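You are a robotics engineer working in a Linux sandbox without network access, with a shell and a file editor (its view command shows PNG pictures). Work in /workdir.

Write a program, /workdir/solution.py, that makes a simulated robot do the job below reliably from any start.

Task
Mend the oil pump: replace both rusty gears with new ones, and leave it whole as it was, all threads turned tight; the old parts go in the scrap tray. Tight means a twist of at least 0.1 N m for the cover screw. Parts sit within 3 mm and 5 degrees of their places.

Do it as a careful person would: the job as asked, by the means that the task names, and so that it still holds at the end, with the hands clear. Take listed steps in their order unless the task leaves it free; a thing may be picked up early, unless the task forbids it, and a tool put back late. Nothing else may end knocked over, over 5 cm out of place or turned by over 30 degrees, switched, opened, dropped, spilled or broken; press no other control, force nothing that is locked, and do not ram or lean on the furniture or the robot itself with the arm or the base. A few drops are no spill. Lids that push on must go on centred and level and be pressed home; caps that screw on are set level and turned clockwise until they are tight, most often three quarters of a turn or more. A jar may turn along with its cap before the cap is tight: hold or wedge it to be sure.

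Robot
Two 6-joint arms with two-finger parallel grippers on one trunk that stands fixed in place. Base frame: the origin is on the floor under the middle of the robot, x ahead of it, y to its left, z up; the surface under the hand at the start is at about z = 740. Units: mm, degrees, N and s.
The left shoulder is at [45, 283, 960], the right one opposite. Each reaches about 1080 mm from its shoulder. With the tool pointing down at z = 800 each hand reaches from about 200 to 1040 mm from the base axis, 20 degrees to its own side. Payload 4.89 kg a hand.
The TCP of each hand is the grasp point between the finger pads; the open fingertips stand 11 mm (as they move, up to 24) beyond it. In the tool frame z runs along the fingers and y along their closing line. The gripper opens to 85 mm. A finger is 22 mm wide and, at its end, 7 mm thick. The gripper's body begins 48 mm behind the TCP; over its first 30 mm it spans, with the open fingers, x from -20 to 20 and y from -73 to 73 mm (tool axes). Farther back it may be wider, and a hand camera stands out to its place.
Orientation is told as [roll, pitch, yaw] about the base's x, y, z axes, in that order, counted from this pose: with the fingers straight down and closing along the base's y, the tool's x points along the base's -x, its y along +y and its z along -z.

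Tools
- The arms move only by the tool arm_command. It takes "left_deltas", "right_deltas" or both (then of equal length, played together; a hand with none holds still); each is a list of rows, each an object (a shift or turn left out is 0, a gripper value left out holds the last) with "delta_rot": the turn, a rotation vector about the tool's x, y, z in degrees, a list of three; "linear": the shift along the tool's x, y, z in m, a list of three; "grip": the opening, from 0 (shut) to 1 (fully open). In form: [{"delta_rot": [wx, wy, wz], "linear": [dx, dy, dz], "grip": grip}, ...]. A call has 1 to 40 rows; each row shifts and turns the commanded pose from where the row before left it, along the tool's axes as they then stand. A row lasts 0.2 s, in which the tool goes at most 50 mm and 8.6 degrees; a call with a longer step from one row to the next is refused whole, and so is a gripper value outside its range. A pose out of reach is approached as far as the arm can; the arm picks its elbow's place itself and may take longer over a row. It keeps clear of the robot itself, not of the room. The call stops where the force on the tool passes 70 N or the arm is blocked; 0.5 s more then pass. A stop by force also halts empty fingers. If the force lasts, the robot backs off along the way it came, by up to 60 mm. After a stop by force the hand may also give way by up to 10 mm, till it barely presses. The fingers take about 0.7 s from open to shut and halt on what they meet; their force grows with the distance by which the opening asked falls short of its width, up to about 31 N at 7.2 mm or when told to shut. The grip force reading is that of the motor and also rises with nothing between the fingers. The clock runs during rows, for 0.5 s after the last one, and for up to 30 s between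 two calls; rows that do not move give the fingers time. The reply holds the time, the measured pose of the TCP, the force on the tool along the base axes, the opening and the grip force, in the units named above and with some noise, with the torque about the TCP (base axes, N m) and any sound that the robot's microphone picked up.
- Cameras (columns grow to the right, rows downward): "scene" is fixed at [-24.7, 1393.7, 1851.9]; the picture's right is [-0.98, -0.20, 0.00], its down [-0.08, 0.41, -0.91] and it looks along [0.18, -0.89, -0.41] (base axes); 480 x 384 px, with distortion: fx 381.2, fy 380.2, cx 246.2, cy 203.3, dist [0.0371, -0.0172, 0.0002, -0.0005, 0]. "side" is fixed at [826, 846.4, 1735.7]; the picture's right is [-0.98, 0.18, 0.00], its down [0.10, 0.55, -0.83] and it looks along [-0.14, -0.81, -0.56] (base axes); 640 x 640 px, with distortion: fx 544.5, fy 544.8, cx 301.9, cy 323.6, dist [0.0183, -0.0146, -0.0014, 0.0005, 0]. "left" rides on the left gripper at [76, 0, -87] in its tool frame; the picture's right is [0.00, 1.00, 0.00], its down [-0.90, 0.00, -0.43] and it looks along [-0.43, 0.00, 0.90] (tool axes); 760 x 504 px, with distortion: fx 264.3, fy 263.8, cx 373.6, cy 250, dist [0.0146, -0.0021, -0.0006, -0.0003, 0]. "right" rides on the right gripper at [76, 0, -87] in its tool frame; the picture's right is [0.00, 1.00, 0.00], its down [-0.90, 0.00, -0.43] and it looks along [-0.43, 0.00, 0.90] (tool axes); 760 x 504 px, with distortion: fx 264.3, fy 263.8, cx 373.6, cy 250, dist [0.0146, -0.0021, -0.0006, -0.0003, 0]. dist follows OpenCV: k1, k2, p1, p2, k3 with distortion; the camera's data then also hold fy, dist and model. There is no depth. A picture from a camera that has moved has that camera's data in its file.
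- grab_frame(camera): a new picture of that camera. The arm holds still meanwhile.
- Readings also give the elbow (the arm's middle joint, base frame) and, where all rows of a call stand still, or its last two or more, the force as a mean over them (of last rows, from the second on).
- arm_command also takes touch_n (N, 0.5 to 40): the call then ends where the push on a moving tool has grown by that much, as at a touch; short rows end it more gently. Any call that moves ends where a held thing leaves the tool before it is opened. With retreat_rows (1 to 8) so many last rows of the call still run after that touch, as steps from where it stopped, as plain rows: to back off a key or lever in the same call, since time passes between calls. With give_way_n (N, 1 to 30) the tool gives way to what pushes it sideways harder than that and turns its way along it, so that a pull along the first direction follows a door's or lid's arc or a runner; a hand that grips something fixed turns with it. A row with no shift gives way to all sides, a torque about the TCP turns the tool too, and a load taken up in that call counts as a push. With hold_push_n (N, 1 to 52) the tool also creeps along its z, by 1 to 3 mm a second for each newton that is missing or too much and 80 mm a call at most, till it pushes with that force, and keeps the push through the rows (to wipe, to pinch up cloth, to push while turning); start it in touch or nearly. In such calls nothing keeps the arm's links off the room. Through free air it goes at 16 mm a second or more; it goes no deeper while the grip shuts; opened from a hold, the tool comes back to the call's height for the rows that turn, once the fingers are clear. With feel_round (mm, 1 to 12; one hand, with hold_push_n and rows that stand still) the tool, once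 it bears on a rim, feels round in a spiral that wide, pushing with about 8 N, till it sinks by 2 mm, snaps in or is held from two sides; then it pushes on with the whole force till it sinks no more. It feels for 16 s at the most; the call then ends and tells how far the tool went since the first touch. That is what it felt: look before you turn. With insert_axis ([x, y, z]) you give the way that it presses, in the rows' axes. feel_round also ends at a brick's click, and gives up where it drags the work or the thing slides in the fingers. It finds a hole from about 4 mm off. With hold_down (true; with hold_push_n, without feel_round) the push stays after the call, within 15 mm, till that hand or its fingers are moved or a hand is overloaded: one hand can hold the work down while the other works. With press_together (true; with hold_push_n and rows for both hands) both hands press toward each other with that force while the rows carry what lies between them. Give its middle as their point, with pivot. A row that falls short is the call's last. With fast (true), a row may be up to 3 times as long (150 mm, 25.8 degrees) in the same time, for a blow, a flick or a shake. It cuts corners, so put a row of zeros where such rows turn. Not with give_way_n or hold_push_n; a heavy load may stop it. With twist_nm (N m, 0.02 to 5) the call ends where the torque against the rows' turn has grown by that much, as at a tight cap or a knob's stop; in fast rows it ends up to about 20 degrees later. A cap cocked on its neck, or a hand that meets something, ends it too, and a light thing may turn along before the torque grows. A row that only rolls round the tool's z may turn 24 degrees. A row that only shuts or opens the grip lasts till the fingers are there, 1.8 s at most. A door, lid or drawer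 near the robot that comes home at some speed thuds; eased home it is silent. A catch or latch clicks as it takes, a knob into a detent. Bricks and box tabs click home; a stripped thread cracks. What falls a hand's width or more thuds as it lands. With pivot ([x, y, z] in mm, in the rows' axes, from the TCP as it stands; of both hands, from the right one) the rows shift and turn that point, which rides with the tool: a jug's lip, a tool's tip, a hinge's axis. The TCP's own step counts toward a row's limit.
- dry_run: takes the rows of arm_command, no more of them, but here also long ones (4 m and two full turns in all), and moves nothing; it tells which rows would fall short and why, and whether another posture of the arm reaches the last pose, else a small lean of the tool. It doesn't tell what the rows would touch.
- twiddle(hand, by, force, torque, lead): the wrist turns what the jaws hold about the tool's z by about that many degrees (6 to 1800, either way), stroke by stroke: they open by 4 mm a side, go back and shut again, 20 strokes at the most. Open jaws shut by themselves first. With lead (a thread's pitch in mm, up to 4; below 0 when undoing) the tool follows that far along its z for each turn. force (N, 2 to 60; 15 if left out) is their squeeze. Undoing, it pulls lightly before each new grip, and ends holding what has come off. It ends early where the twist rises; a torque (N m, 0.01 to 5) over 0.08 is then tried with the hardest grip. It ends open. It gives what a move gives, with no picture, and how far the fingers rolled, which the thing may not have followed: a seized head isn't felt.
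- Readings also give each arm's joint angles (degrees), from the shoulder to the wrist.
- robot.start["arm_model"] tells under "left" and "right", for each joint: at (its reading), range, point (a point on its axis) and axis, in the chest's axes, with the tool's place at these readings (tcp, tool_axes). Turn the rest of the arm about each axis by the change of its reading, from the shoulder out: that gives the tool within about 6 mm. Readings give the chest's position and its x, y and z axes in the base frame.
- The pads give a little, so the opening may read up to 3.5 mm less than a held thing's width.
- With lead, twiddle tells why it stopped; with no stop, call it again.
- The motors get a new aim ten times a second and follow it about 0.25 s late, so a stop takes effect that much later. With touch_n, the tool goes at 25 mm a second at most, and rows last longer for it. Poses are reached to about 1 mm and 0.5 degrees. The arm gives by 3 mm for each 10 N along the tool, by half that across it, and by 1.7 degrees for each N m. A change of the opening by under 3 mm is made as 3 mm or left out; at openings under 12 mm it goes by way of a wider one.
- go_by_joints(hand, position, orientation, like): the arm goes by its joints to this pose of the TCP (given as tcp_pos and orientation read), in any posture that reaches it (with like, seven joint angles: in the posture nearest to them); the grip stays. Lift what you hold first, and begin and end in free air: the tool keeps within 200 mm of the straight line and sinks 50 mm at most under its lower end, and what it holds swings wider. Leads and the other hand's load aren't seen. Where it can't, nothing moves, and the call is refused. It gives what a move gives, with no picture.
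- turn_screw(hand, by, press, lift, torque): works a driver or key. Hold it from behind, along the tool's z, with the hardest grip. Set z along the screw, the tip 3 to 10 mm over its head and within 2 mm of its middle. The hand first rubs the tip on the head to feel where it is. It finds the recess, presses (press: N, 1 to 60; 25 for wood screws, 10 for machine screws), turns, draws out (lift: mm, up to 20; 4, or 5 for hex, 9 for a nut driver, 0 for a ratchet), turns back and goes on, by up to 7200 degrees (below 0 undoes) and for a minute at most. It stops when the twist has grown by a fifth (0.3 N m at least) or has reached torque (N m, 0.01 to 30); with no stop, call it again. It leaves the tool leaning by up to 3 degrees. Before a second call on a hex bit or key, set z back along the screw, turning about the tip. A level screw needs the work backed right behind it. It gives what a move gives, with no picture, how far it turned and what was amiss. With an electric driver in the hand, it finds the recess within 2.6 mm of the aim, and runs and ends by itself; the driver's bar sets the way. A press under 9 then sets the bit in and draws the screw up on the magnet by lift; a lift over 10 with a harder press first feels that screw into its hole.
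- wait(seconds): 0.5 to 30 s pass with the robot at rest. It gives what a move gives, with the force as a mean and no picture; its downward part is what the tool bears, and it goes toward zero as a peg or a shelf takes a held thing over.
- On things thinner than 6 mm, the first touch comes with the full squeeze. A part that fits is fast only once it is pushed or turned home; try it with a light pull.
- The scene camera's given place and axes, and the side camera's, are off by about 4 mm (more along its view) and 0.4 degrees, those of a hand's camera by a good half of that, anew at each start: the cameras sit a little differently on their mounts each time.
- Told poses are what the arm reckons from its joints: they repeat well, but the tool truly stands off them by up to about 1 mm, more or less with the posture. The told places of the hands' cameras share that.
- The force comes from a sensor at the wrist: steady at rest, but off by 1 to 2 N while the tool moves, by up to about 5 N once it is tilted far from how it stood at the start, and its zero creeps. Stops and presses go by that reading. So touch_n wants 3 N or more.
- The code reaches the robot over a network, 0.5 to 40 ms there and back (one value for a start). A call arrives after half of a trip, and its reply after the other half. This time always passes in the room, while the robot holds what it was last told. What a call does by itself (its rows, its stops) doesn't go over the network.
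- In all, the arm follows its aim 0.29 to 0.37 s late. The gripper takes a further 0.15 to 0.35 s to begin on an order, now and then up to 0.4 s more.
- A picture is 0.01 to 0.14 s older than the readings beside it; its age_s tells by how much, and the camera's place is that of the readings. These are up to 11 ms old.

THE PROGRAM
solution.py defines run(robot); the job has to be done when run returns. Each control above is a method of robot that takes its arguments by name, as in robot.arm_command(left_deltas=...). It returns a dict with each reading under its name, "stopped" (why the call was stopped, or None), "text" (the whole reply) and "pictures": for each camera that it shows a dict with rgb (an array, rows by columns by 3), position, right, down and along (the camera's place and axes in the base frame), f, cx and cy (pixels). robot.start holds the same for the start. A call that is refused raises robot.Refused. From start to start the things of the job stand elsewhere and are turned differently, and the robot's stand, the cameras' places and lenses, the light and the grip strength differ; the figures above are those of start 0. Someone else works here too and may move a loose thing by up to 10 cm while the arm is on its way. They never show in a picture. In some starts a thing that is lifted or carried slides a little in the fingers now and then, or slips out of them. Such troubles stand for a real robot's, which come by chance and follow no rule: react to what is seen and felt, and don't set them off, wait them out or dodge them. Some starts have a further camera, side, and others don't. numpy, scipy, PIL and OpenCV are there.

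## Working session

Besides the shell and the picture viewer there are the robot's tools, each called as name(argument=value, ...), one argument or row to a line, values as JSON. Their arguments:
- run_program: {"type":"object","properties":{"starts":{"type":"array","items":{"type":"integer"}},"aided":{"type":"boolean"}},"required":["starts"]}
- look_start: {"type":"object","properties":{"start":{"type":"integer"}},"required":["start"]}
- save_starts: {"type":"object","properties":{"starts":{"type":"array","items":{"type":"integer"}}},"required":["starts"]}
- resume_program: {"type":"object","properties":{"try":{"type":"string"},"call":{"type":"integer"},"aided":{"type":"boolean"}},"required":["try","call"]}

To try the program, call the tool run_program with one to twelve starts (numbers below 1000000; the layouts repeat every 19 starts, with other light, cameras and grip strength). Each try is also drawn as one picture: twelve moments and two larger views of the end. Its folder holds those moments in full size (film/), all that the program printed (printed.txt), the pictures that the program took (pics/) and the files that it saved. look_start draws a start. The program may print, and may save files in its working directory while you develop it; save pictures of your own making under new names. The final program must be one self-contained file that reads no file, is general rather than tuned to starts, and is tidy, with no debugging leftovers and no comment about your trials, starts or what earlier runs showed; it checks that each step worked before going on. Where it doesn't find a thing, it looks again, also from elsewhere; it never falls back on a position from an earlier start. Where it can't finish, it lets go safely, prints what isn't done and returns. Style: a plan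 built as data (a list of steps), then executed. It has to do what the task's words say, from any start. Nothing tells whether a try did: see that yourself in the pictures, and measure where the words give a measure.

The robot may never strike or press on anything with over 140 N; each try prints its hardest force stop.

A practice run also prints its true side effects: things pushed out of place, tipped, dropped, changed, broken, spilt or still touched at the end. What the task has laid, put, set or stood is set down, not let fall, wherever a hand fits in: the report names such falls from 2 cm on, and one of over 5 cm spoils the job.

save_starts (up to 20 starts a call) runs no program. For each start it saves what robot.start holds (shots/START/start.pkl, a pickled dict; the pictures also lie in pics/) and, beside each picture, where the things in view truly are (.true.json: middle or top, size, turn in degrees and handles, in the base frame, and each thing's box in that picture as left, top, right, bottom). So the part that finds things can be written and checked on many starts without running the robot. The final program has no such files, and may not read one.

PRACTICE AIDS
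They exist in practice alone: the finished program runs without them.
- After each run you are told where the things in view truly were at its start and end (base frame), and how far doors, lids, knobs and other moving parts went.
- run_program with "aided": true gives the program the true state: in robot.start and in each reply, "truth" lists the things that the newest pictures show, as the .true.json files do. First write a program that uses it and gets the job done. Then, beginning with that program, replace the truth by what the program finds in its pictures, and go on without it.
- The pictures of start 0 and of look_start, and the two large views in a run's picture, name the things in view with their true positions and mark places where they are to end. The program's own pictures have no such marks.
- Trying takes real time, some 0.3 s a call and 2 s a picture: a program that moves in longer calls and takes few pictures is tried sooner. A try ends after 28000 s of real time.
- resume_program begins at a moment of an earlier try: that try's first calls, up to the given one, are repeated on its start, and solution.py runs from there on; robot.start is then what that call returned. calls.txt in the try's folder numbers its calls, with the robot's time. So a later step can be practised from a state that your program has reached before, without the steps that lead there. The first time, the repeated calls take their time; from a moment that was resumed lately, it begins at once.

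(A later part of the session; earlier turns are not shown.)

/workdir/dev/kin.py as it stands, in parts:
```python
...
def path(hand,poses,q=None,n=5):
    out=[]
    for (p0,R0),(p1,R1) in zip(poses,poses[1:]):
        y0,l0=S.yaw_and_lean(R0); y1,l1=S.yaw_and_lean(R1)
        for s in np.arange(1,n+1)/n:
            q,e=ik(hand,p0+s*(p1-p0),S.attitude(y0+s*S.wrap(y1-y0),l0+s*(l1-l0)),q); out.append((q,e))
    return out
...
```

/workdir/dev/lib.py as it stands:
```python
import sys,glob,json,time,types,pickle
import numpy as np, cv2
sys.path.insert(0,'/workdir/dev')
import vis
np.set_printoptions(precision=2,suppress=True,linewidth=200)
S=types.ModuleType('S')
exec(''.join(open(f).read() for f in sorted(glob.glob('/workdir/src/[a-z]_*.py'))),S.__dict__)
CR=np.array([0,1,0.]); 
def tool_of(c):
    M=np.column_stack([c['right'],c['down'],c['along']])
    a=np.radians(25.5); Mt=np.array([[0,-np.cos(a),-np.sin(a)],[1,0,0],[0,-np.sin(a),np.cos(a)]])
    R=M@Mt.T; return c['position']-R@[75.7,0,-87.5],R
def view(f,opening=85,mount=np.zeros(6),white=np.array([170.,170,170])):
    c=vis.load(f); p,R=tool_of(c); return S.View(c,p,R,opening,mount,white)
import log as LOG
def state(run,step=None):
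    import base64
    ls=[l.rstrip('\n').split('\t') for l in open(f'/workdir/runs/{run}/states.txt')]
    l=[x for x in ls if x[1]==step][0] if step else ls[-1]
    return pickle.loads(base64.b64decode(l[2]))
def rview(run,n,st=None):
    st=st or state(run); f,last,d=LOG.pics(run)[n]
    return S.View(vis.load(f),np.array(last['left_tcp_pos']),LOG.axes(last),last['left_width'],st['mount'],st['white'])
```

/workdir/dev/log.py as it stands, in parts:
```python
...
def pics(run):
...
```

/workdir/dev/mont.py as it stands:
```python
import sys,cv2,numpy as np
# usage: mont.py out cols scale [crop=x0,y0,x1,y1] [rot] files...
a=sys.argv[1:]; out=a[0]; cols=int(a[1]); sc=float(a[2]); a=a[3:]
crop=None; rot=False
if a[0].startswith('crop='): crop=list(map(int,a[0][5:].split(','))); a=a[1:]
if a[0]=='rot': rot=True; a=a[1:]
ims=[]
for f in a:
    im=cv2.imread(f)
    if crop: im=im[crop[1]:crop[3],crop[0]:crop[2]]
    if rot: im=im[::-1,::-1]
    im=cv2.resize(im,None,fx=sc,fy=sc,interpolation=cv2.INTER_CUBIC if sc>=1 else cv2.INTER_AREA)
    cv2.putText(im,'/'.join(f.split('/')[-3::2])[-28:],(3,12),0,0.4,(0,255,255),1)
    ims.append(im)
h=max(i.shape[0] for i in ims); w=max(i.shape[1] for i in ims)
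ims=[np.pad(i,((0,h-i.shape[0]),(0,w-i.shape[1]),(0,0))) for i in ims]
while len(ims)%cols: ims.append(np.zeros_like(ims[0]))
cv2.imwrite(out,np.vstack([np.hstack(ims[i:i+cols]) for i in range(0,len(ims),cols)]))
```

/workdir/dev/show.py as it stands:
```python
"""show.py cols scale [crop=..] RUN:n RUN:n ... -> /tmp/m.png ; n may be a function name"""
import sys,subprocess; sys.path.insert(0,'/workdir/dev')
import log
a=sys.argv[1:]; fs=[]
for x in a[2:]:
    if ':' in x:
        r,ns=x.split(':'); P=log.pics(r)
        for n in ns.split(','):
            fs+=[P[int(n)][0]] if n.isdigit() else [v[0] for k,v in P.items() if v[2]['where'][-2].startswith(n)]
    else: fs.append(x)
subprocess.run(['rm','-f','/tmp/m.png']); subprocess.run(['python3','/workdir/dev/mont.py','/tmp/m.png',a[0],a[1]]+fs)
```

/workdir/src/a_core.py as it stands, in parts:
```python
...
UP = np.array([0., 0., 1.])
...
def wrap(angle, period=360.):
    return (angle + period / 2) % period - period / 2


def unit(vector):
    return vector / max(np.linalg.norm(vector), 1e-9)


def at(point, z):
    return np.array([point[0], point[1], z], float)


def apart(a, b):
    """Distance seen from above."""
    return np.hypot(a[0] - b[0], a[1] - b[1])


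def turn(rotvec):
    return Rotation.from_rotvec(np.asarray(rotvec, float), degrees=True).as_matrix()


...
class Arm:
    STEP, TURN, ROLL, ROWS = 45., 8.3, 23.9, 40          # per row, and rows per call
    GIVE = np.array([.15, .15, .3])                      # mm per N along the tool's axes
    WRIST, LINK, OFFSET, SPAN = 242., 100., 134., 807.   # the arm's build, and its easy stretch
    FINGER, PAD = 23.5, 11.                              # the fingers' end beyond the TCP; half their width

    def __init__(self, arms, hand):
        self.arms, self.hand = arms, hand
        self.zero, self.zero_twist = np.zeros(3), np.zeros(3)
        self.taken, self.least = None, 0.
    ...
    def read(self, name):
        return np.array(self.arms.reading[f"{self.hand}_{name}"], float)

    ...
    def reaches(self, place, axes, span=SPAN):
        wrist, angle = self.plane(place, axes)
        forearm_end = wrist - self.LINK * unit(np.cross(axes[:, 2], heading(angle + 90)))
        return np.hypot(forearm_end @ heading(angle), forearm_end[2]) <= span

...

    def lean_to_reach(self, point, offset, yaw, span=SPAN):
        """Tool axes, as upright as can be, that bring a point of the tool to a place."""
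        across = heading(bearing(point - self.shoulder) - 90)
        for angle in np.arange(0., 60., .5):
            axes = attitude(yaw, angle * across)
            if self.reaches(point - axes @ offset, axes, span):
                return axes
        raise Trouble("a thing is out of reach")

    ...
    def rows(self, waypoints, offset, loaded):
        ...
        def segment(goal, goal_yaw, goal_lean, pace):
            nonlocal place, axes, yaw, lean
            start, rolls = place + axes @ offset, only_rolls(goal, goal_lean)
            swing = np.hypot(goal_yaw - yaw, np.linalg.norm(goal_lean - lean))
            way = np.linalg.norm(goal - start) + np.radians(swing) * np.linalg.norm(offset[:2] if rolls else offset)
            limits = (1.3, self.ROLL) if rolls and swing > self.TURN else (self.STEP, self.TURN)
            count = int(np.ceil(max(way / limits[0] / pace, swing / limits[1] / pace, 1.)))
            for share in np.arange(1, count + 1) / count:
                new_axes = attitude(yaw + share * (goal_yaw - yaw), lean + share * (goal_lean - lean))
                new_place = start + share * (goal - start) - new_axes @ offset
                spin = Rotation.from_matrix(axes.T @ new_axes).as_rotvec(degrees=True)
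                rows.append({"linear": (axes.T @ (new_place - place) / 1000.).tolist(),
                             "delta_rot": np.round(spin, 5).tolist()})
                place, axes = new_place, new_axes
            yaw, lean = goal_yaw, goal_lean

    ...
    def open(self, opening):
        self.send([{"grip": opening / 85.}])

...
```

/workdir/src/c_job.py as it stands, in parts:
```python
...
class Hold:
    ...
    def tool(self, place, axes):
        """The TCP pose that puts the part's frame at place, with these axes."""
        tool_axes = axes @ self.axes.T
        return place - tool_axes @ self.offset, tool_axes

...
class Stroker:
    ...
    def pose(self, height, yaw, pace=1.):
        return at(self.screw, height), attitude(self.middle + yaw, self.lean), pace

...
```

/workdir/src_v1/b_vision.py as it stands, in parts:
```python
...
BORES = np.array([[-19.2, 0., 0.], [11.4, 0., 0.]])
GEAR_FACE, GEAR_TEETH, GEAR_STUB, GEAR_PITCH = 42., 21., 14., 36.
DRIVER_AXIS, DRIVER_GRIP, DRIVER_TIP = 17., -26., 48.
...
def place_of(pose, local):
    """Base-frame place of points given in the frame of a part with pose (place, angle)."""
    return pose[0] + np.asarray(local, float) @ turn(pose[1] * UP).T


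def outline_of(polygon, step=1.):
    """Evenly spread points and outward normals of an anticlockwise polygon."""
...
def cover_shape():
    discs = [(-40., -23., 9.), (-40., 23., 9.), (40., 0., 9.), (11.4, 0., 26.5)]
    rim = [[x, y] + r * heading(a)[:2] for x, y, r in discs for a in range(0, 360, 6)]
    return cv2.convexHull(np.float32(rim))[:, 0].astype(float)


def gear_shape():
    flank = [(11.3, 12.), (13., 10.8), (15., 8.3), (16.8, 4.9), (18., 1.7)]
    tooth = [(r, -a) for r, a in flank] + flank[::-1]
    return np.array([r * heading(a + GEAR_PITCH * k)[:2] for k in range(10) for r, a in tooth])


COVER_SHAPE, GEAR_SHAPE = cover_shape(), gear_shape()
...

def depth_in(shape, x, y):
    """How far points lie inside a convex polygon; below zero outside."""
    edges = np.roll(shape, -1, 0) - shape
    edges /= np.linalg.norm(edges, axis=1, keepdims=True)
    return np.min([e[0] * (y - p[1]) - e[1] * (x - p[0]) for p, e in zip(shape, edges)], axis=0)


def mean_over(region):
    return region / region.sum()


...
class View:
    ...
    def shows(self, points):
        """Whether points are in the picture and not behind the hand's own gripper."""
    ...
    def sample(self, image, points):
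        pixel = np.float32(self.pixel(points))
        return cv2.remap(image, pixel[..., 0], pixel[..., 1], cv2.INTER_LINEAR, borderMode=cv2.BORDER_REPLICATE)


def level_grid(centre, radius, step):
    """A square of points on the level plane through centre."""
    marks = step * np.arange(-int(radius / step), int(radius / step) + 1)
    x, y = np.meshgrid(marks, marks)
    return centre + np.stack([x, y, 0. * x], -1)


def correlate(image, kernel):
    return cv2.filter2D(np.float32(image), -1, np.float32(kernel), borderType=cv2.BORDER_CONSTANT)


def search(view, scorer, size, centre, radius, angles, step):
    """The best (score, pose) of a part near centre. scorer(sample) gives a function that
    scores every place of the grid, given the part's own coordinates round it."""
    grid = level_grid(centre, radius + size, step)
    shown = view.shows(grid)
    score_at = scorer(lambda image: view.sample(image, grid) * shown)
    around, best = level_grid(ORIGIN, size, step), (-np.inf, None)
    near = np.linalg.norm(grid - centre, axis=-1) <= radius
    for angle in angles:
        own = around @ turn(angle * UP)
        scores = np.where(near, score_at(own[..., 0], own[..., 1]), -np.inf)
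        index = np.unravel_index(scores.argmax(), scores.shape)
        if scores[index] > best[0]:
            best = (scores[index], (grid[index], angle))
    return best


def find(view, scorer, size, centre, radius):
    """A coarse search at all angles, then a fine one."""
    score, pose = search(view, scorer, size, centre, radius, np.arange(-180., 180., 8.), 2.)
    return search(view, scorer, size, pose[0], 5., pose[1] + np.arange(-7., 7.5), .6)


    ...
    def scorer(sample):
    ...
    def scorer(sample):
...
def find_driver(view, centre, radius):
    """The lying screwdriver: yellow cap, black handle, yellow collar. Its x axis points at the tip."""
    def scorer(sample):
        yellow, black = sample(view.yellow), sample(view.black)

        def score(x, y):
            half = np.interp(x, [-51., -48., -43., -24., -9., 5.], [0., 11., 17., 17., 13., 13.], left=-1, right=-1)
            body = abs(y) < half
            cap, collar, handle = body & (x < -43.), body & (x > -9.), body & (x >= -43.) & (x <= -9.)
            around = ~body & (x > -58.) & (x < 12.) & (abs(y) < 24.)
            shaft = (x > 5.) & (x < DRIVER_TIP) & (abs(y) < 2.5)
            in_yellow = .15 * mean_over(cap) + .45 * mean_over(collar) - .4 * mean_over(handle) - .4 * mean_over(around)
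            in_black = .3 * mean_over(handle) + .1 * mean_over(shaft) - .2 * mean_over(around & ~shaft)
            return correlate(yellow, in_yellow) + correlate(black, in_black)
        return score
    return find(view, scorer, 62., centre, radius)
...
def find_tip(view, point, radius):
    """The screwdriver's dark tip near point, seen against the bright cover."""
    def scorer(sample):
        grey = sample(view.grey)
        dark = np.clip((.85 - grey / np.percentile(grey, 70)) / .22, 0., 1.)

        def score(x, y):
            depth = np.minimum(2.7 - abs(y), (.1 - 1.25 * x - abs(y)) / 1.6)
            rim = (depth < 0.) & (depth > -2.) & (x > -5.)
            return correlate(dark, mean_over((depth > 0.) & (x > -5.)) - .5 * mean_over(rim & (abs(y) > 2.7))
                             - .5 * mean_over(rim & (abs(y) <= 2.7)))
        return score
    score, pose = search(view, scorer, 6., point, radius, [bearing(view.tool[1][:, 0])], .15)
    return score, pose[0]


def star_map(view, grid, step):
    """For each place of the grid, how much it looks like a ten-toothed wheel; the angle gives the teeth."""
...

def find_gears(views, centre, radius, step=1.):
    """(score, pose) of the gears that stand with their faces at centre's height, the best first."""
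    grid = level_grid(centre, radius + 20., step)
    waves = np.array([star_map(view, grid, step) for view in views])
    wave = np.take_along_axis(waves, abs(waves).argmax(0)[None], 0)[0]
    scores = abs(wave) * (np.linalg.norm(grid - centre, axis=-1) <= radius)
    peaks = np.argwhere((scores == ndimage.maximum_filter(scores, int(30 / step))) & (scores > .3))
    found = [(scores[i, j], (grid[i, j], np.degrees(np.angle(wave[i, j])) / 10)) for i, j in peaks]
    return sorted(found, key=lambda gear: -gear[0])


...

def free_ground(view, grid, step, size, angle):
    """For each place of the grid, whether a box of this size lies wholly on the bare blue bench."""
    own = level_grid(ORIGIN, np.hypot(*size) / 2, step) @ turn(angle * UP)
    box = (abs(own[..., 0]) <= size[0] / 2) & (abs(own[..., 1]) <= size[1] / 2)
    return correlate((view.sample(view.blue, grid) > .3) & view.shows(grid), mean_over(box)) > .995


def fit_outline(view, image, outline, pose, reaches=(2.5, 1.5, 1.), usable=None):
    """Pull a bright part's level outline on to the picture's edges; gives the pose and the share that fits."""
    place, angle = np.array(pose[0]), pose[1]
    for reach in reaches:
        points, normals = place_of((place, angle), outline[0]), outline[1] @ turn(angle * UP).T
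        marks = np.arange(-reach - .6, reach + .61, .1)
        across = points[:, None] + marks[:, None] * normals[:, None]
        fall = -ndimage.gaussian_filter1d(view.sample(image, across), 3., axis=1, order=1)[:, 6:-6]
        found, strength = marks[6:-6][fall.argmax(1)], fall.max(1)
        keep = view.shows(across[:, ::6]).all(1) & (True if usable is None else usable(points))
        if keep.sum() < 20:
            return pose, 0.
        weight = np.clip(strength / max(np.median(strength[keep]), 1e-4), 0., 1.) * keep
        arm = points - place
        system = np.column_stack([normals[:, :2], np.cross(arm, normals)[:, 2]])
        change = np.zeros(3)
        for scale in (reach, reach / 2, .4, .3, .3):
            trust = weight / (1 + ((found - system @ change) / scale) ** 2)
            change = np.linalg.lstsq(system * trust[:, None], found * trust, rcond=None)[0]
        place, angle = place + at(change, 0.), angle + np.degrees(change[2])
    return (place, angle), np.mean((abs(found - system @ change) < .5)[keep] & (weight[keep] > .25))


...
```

View /tmp/m.png

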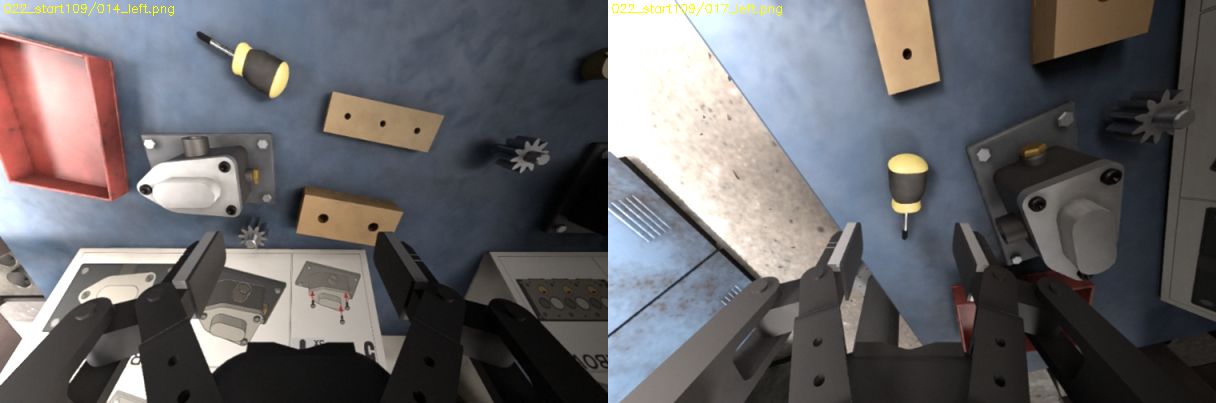

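```bash
cd /workdir && python3 - <<'E'
import re
s=open('src/b_vision.py').read()
s=s.replace('''    shown = view.shows(grid)
    score_at = scorer(lambda image: view.sample(image, grid) * shown)
''','''    shown = view.shows(grid)
    score_at = scorer(lambda image, lower=0.: view.sample(image, grid - lower * UP) * shown)
''')
s=s.replace('''        yellow, black = sample(view.yellow), sample(view.black)

        def score(x, y):
            half''','''        yellow, black, blue = sample(view.yellow), sample(view.black), sample(view.blue, 5.5)

        def score(x, y):
            half''')
s=s.replace('''            shaft = (x > 5.) & (x < DRIVER_TIP) & (abs(y) < 2.5)
            in_yellow = .15 * mean_over(cap) + .45 * mean_over(collar) - .4 * mean_over(handle) - .4 * mean_over(around)
            in_black = .3 * mean_over(handle) + .1 * mean_over(shaft) - .2 * mean_over(around & ~shaft)
            return correlate(yellow, in_yellow) + correlate(black, in_black)
''','''            front = (x > 14.) & (x < DRIVER_TIP - 3.)
            in_yellow = .15 * mean_over(cap) + .3 * mean_over(collar) - .3 * mean_over(handle) - .3 * mean_over(around)
            in_black = .25 * mean_over(handle) - .15 * mean_over(around)
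            in_blue = .3 * mean_over(front & (abs(abs(y) - 8.) < 3.)) - .3 * mean_over(front & (abs(y) < 2.5))
            return correlate(yellow, in_yellow) + correlate(black, in_black) + correlate(blue, in_blue)
''')
open('src/b_vision.py','w').write(s)
E
cat > dev/t_driver.py <<'E'
import sys; sys.path.insert(0,'/workdir/dev')
from lib import *
from multiprocessing import Pool
def job(a):
    run,n=a; f,last,d=LOG.pics(run)[n]; v=rview(run,n)
    t=[t for t in d['truth'] if 'driver' in t[0]]
    if not t: return
    t=t[0]; c=np.array([t[1][0],t[1][1],757.])
    if abs(t[1][2]-757)>6: return
    s,p=S.find_driver(v,c,110.)
    # flipped
    of=S.find
    S.find=lambda view,sc,size,centre,radius: S.search(view,sc,size,centre,40.,t[2]+180+np.arange(-15,16,3),1.)
    s2,p2=S.find_driver(v,c,110.); S.find=of
    return run[4:],n,d['where'][-2][:8],'%.2f flip %.2f'%(s,s2),(p[0]-c)@S.turn(t[2]*S.UP),round(S.wrap(p[1]-t[2]))
A=[]
for r in sorted(glob.glob('/workdir/runs/'+(sys.argv[1] if len(sys.argv)>1 else '022')+'*')):
    r=r.split('/')[-1]
    A+=[(r,n) for n,(f,l,d) in LOG.pics(r).items() if any(w.startswith(('pick_up_driver','put_driver')) for w in d['where'])][:3]
for x in Pool(8).map(job,A):
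    if x: print(*x)
E
python3 dev/t_driver.py; nproc
```

```text
start100 12 look_at: 0.83 flip 0.36 [-2.2  0.8  0. ] -1
start100 14 seek:681 0.82 flip 0.36 [-0.5  0.6  0. ] -1
start101 12 look_at: 0.82 flip 0.36 [-2.3 -1.3  0. ] 0
start101 14 seek:681 0.82 flip 0.36 [-1.4 -0.5  0. ] -1
start102 12 look_at: 0.87 flip 0.37 [-0.3 -1.1  0. ] 0
start102 14 seek:681 0.86 flip 0.36 [ 0.1 -0.2  0. ] -1
start103 12 look_at: 0.84 flip 0.37 [0.7 0.3 0. ] -1
start103 14 seek:681 0.87 flip 0.37 [0.7 0.3 0. ] -1
start104 12 look_at: 0.82 flip 0.35 [-2.4  0.5  0. ] -1
start104 14 seek:681 0.88 flip 0.36 [-0.4  1.3  0. ] -2
start104 22 seek:681 0.81 flip 0.36 [-1.9  0.8  0. ] 3
start105 12 look_at: 0.80 flip 0.35 [-2.1 -0.3  0. ] 0
start105 14 seek:681 0.87 flip 0.36 [0. 0. 0.] -1
start106 12 look_at: 0.71 flip 0.36 [-4.1 -0.6  0. ] -1
start106 14 seek:681 0.84 flip 0.36 [-1.3  0.   0. ] -1
start107 12 look_at: 0.66 flip 0.32 [-2.1  1.2  0. ] -2
start107 14 seek:681 0.86 flip 0.37 [-0.1  0.8  0. ] -2
start108 12 look_at: 0.71 flip 0.35 [-1.2  1.1  0. ] -2
start108 14 seek:681 0.83 flip 0.38 [-0.2  0.6  0. ] -1
start109 12 look_at: 0.71 flip 0.37 [ 2.7 -0.2  0. ] -1
start109 14 seek:681 0.63 flip 0.46 [ 3.5 -0.3  0. ] -1
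start110 12 look_at: 0.65 flip 0.38 [-1.2  1.   0. ] -2
start110 14 seek:681 0.82 flip 0.37 [-1.   0.2  0. ] -1
start112 12 look_at: 0.83 flip 0.37 [-1.6 -0.3  0. ] 0
start112 14 seek:681 0.86 flip 0.36 [-0.4  0.5  0. ] -1
2
```

```bash
cd /workdir && cat > /tmp/t.py <<'E'
import sys; sys.path.insert(0,'/workdir/dev')
from lib import *
rows=[]
for run,n in [('022_start109',14),('022_start110',12),('022_start107',12),('022_start102',14)]:
    f,last,d=LOG.pics(run)[n]; v=rview(run,n); t=[t for t in d['truth'] if 'driver' in t[0]][0]
    g=S.place_of((np.array([t[1][0],t[1][1],757.]),t[2]),S.level_grid(S.ORIGIN,60,.5)[60:-60])
    rows.append(np.hstack([v.sample(v.rgb,g)[...,::-1]]+[np.repeat(v.sample(np.float32(m),g)[...,None],3,2)*255 for m in (v.yellow,v.black,v.blue)]))
    print(state(run)['white'])
cv2.imwrite('/tmp/m.png',np.vstack(rows))
E
python3 /tmp/t.py
```

```text
[170.8 165.2 161.2]
[146.7 155.4 158.6]
[138.1 140.1 139. ]
[163.7 163.6 163.7][ WARN:0@0.443] global loadsave.cpp:1063 imwrite_ Unsupported depth image for selected encoder is fallbacked to CV_8U.
```

View /tmp/m.png

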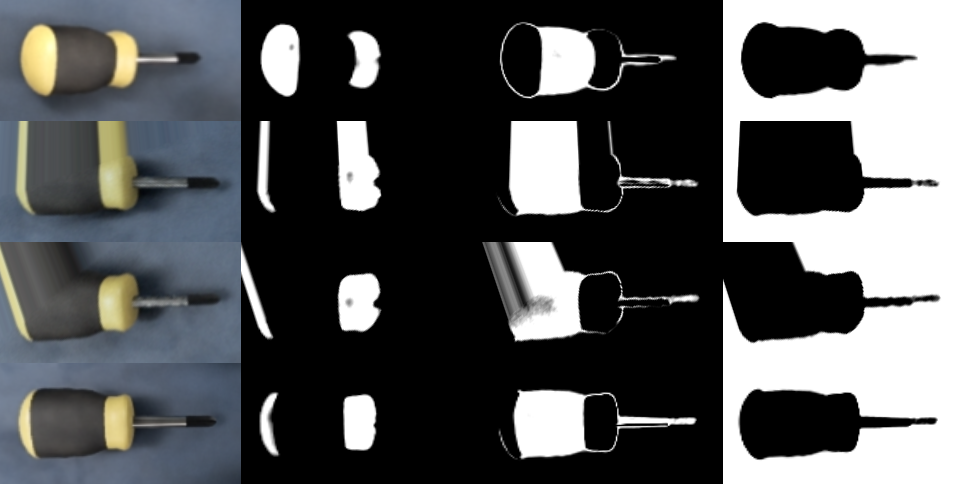

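```bash
cd /workdir && cat > dev/t_gear.py <<'E'
import sys; sys.path.insert(0,'/workdir/dev')
from lib import *
for r in sorted(glob.glob('/workdir/runs/02[02]*')):
    r=r.split('/')[-1]
    P=LOG.pics(r)
    for n,(f,l,d) in P.items():
        w=[x.split(':')[0] for x in d['where']]
        if w[-3:]==['pick_up_new_gear','seek','look']:
            v=rview(r,n); ts=[t for t in d['truth'] if t[0]=='new gear' and t[3]<3 and abs(t[1][2]-768)<2]
            if not ts: continue
            t=min(ts,key=lambda t:S.apart(t[1],v.tool[0])); c=S.at(t[1],782.)
            if S.apart(c,v.tool[0])>60: continue
            g=S.find_gears([v],c,6.,.25)
            if not g: print(r,n,'none'); continue
            s,p=g[0]; q,sh=S.fit_outline(v,v.steel,S.GEAR_OUTLINE,p,(1.2,.8))
            x=S.unit(S.at(v.tool[1][:,0],0)); M=np.column_stack([x,np.cross(S.UP,x)])
            print(r[4:],n,'%.2f'%s,(p[0]-c)@M,'%.1f'%S.wrap(p[1]-t[2],36),'| %.2f'%sh,(q[0]-c)@M,'%.1f'%S.wrap(q[1]-t[2],36))
E
python3 dev/t_gear.py; python3 dev/show.py 3 0.6 022_start112:scrap_gear
```

```text
start44 170 0.72 [-0.  -0.2] -0.4 | 0.99 [-0.1 -0.4] -0.3
start44 196 0.67 [ 0.2 -0.3] -0.2 | 1.00 [ 0.2 -0.4] -0.3
start110 201 0.70 [-0.5 -0.1] -0.2 | 0.98 [-0.5 -0.3] -0.1
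start110 246 0.72 [0.  0.5] -0.0 | 0.92 [-0.   0.3] 0.2
start112 212 0.76 [-0.1 -0.2] 0.1 | 0.99 [ 0.  -0.2] 0.0
start112 240 0.76 [0.3 0.2] 0.2 | 0.99 [0.2 0.1] 0.3
```

View /tmp/m.png

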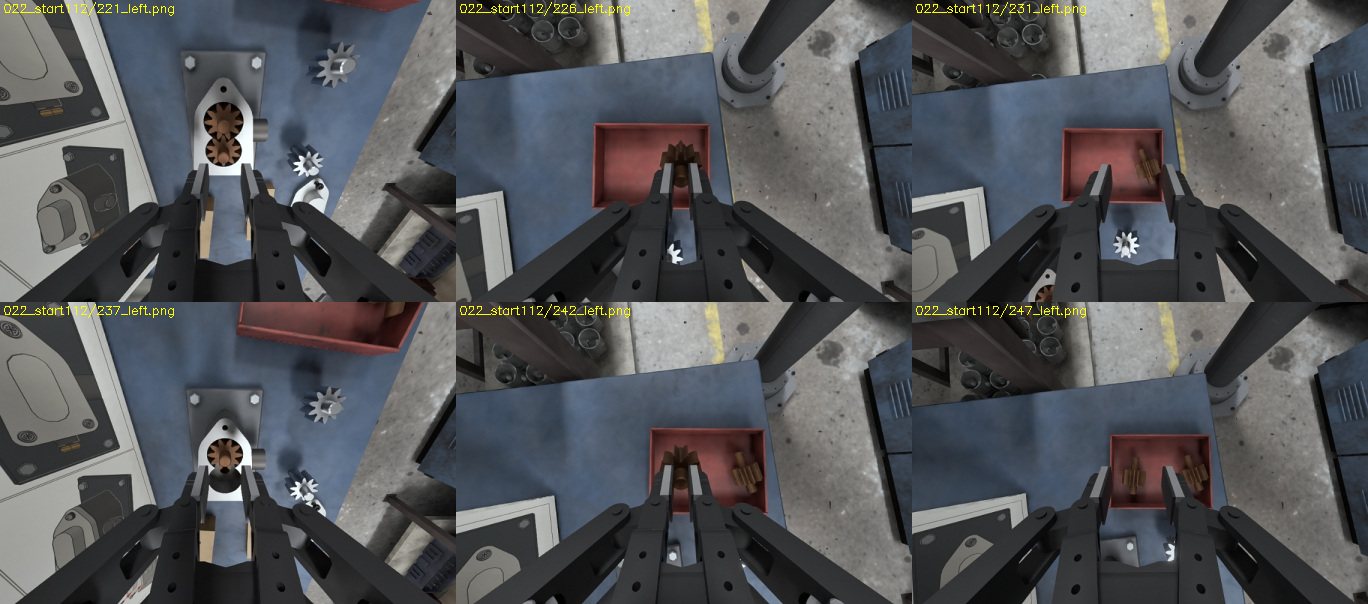

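```bash
cd /workdir && cp -r src src_v2 && python3 - <<'E'
s=open('src/a_core.py').read()
s=s.replace("STEP, TURN, ROLL, ROWS = 45., 8.3, 23.9, 40 ","STEP, TURN, ROLL, ROWS = 38., 8.3, 23.9, 40 ")
s=s.replace('''    def lean_to_reach(self''','''    def drawn_in(self, place, axes):
        """place, drawn level toward the shoulder till the arm reaches it."""
        inward = unit(at(self.shoulder - place, 0.))
        return next((place + pull * inward for pull in range(80) if self.reaches(place + pull * inward, axes)), place)

    def lean_to_reach(self''')
s=s.replace('''                new_place = start + share * (goal - start) - new_axes @ offset
''','''                new_place = start + share * (goal - start) - new_axes @ offset
                if share < 1. and swing > self.TURN and np.linalg.norm(goal - start) > 60.:
                    new_place = self.drawn_in(new_place, new_axes)
''')
open('src/a_core.py','w').write(s)

s=open('src/b_vision.py').read()
s=s.replace("GEAR_FACE, GEAR_TEETH, GEAR_STUB, GEAR_PITCH = 42., 21., 14., 36.","GEAR_FACE, GEAR_TEETH, GEAR_PITCH = 42., 21., 36.")
a=s.index('def gear_shape'); b=s.index('def depth_in')
s=s[:a]+'''COVER_SHAPE = cover_shape()
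COVER_OUTLINE = outline_of(COVER_SHAPE)


'''+s[b:]
a=s.index('def find_gears'); b=s.index('def free_ground')
s=s[:a]+'''def find_gears(view, centre, radius, step=1.):
    """(score, pose) of the gears that stand with their faces at centre's height, the best first."""
    grid = level_grid(centre, radius + 20., step)
    wave = star_map(view, grid, step)
    scores = abs(wave) * (np.linalg.norm(grid - centre, axis=-1) <= radius)
    peaks = np.argwhere((scores == ndimage.maximum_filter(scores, int(30 / step))) & (scores > .3))
    found = [(scores[i, j], (grid[i, j], np.degrees(np.angle(wave[i, j])) / 10)) for i, j in peaks]
    return sorted(found, key=lambda gear: -gear[0])


def measure_gear(view, place):
    """(score, pose) of the gear that stands within a few mm of place."""
    return (find_gears(view, place, 3., .25) or [(0., None)])[0]


def find_new_gear(view, centre, radius, pump):
    for _, (place, _) in find_gears(view, centre, radius):
        if apart(place, pump[0]) > 50. and view.sample(view.red, level_grid(place, 8., 2.)).mean() < .3:
            return measure_gear(view, place)
    return 0., None


'''+s[b:]
s=s.replace("def fit_outline(view, image, outline, pose, reaches=(2.5, 1.5, 1.), usable=None):","def fit_outline(view, outline, pose):")
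s=s.replace("    for reach in reaches:\n","    for reach in (5., 2.5, 1.5, 1.):\n")
s=s.replace("view.sample(image, across), 3.","view.sample(view.grey, across), 3.")
s=s.replace(".all(1) & (True if usable is None else usable(points))",".all(1)")
s=s.replace("    score, pose = search(view, scorer, size, centre, radius, np.arange(-180., 180., 8.), 2.)","    _, pose = search(view, scorer, size, centre, radius, np.arange(-180., 180., 8.), 2.)")
s=s.replace("    return score, pose[0]\n","    return score, pose[0] - .6 * view.tool[1][:, 0]     # its flutes make it look shorter than it is\n")
open('src/b_vision.py','w').write(s)
E
grep -n "find_tip" runs/022_start10[0-5]/notes.txt | head -3; sed -n 1,200p dev/feel.py; python3 dev/feel.py 022_start100 30 70 | cut -c1-200 | head -30
```

```text
runs/022_start100/notes.txt:6:32 find_tip 0.73823994 [725.51 -37.03 825.2 ]
runs/022_start100/notes.txt:28:60 find_tip 0.70565283 [725.21 -43.22 824.81]
runs/022_start100/notes.txt:35:73 find_tip 0.7240678 [726.39 -37.72 824.8 ]
"""feel.py RUN n0 n1: one short line per screw call"""
import sys,json,numpy as np,re
sys.path.insert(0,'/workdir/dev'); import log
L=log.load(sys.argv[1]); a,b=int(sys.argv[2]),int(sys.argv[3])
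N={}
for l in open(f'/workdir/runs/{sys.argv[1]}/notes.txt'):
    if l[0].isdigit(): N.setdefault(int(l.split()[0]),[]).append(l.strip())
for d in L:
    if a<=d['n']<=b and 'left_tcp_pos' in d:
        p,R=np.array(d['left_tcp_pos']),log.axes(d); dr=[t for t in d['truth'] if 'driver' in t[0]]; sc=[t for t in d['truth'] if t[0]=='cover screw']
        f=[x for x in N.get(d['n'],[]) if ' feel ' in x]; w=[x.split(':')[0] for x in d['where']]
        o=re.sub(r'\s+',' ',f[0].split('feel ')[1]) if f else ''
        m=re.match(r'z (\S+) screw .* tip (\[.*?\]) F (\[.*?\]) twist (\S+)',o)
        s=min(sc,key=lambda t:np.hypot(*(t[1]-p)[:2])) if sc else None
        print(d['n'],[x for x in w if x not in('send','push','move','follow')][-1][:8],'w',d['left_width'],*( [R.T@(dr[0][1]-p),'t',dr[0][3]] if dr else []),*(m.groups() if m else []),*(['scr',s[1][2],s[2],s[3]] if s else []),(d.get('stopped') or '')[29:55])
30 lower w 34.8 [ 3.7 -0.3 27.6] t 83 scr 800.0 -135.0 0 : the force on the tool ch
31 measure_ w 34.8 [ 3.7 -0.5 27.8] t 83 scr 800.0 -135.0 0 
33 travel w 34.8 [ 3.9  0.  27.8] t 83 scr 800.0 -135.0 0 
34 lower w 34.8 [ 4.   0.4 27.6] t 83 scr 800.0 -135.0 0 : the force on the tool ch
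35 stroke w 34.8 [ 3.7  0.4 28. ] t 84 810.40 [ 1.52 1.03 75.6 ] [-0.5 1. 7.3] -0.01 scr 800.0 -88.0 0 
36 stroke w 34.8 [ 3.3  0.7 27.4] t 84 810.80 [ 1.98 1.18 75.6 ] [0.2 2.1 7.3] -0.03 scr 801.0 137.0 0 
37 stroke w 34.8 [ 3.9  0.2 27.6] t 83 811.01 [ 2.02 1.43 75.6 ] [-2.1 2.2 7.5] 0.01 scr 801.0 -177.0 0 
38 stroke w 34.8 [ 3.6  0.1 27.4] t 83 811.82 [ 2.13 1.55 75.6 ] [-1.5 0.4 4.8] -0.04 scr 801.0 48.0 0 
39 stroke w 34.8 [ 4.  -0.7 27.7] t 83 812.11 [ 2.27 1.66 75.6 ] [-1.3 1.1 6.8] -0.01 scr 802.0 94.0 0 
40 stroke w 34.8 [ 3.9  0.2 28. ] t 84 812.42 [ 2.4 1.68 75.6 ] [-0.5 -0.1 7. ] -0.03 scr 802.0 -41.0 0 
41 stroke w 34.8 [ 3.5 -0.3 28.2] t 83 812.62 [ 2.34 1.75 75.6 ] [-0.7 0.8 7.2] -0.01 scr 802.0 5.0 0 
42 stroke w 34.8 [ 3.7  0.2 27.6] t 84 813.01 [ 2.36 1.82 75.6 ] [-0.4 0.3 7.1] -0.02 scr 803.0 -129.0 0 
43 stroke w 34.8 [ 3.7 -0.4 27.9] t 84 813.29 [ 2.44 1.92 75.6 ] [-0.9 0.5 7.2] -0.01 scr 803.0 -82.0 0 
44 stroke w 34.8 [ 3.6  0.1 27.5] t 84 813.90 [ 2.47 1.94 75.6 ] [-0.4 0.3 7.5] -0.01 scr 804.0 143.0 0 
45 stroke w 34.8 [ 3.7 -0.8 27.5] t 84 813.92 [ 2.52 2.04 75.6 ] [-1.3 0.6 7.1] 0.01 scr 804.0 -170.0 0 
46 stroke w 34.8 [ 3.1 -0.2 27.1] t 84 814.51 [ 2.57 2.1 75.6 ] [0.1 0.2 6.2] -0.02 scr 804.0 54.0 0 
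47 stroke w 34.8 [ 3.7 -0.6 27.4] t 84 814.79 [ 2.64 2.24 75.6 ] [-0.9 0.7 6.9] -0.02 scr 805.0 101.0 0 
48 stroke w 34.8 [ 3.2  0.3 27.8] t 84 815.20 [ 2.69 2.39 75.6 ] [ 0.6 -0.6 6.7] 0.00 scr 805.0 -34.0 0 
49 stroke w 34.8 [ 2.9 -0.2 28.1] t 84 815.49 [ 2.76 2.5 75.6 ] [-0.7 0.2 7.1] -0.03 scr 805.0 12.0 0 
50 stroke w 34.8 [ 3.4  0.7 27.6] t 84 815.99 [ 2.87 2.67 75.6 ] [0.9 0.1 6.5] 0.01 scr 806.0 -125.0 4 
51 stroke w 34.8 [ 3.8 -0.9 27.7] t 84 816.09 [ 2.93 2.89 75.6 ] [-1.8 1.4 7.2] -0.02 scr 806.0 -92.0 4 
52 stroke w 34.8 [ 3.2  0.4 27.6] t 83 816.02 [ 2.8 3.18 75.6 ] [ 0.7 -0.2 8.2] -0.01 scr 806.0 90.0 3 
53 stroke w 34.8 [ 4.  -0.1 27.2] t 84 810.55 [ 2.9 3.76 75.6 ] [-0.8 0. -0.4] -0.02 scr 806.0 105.0 0 
54 stroke w 34.8 [ 2.8  0.1 27.7] t 84 810.06 [ 3.23 4.04 75.6 ] [1. 2.7 1.9] -0.01 scr 806.0 -21.0 0 
55 back_off w 34.8 [ 3.4 -0.2 28. ] t 84 scr 806.0 -10.0 0 
57 travel w 34.8 [ 3.4  0.4 27.9] t 85 scr 800.0 -135.0 0 
58 lower w 34.8 [ 3.3  0.  27.6] t 85 scr 800.0 -135.0 0 : the force on the tool ch
59 measure_ w 34.8 [ 3.8 -0.7 27.4] t 84 scr 800.0 -135.0 0 
61 travel w 34.8 [ 2.6 -0.1 27.9] t 85 scr 806.0 -10.0 0 
62 lower w 34.8 [ 2.9 -0.7 27.6] t 84 scr 806.0 -10.0 0  the force on the tool cha
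```

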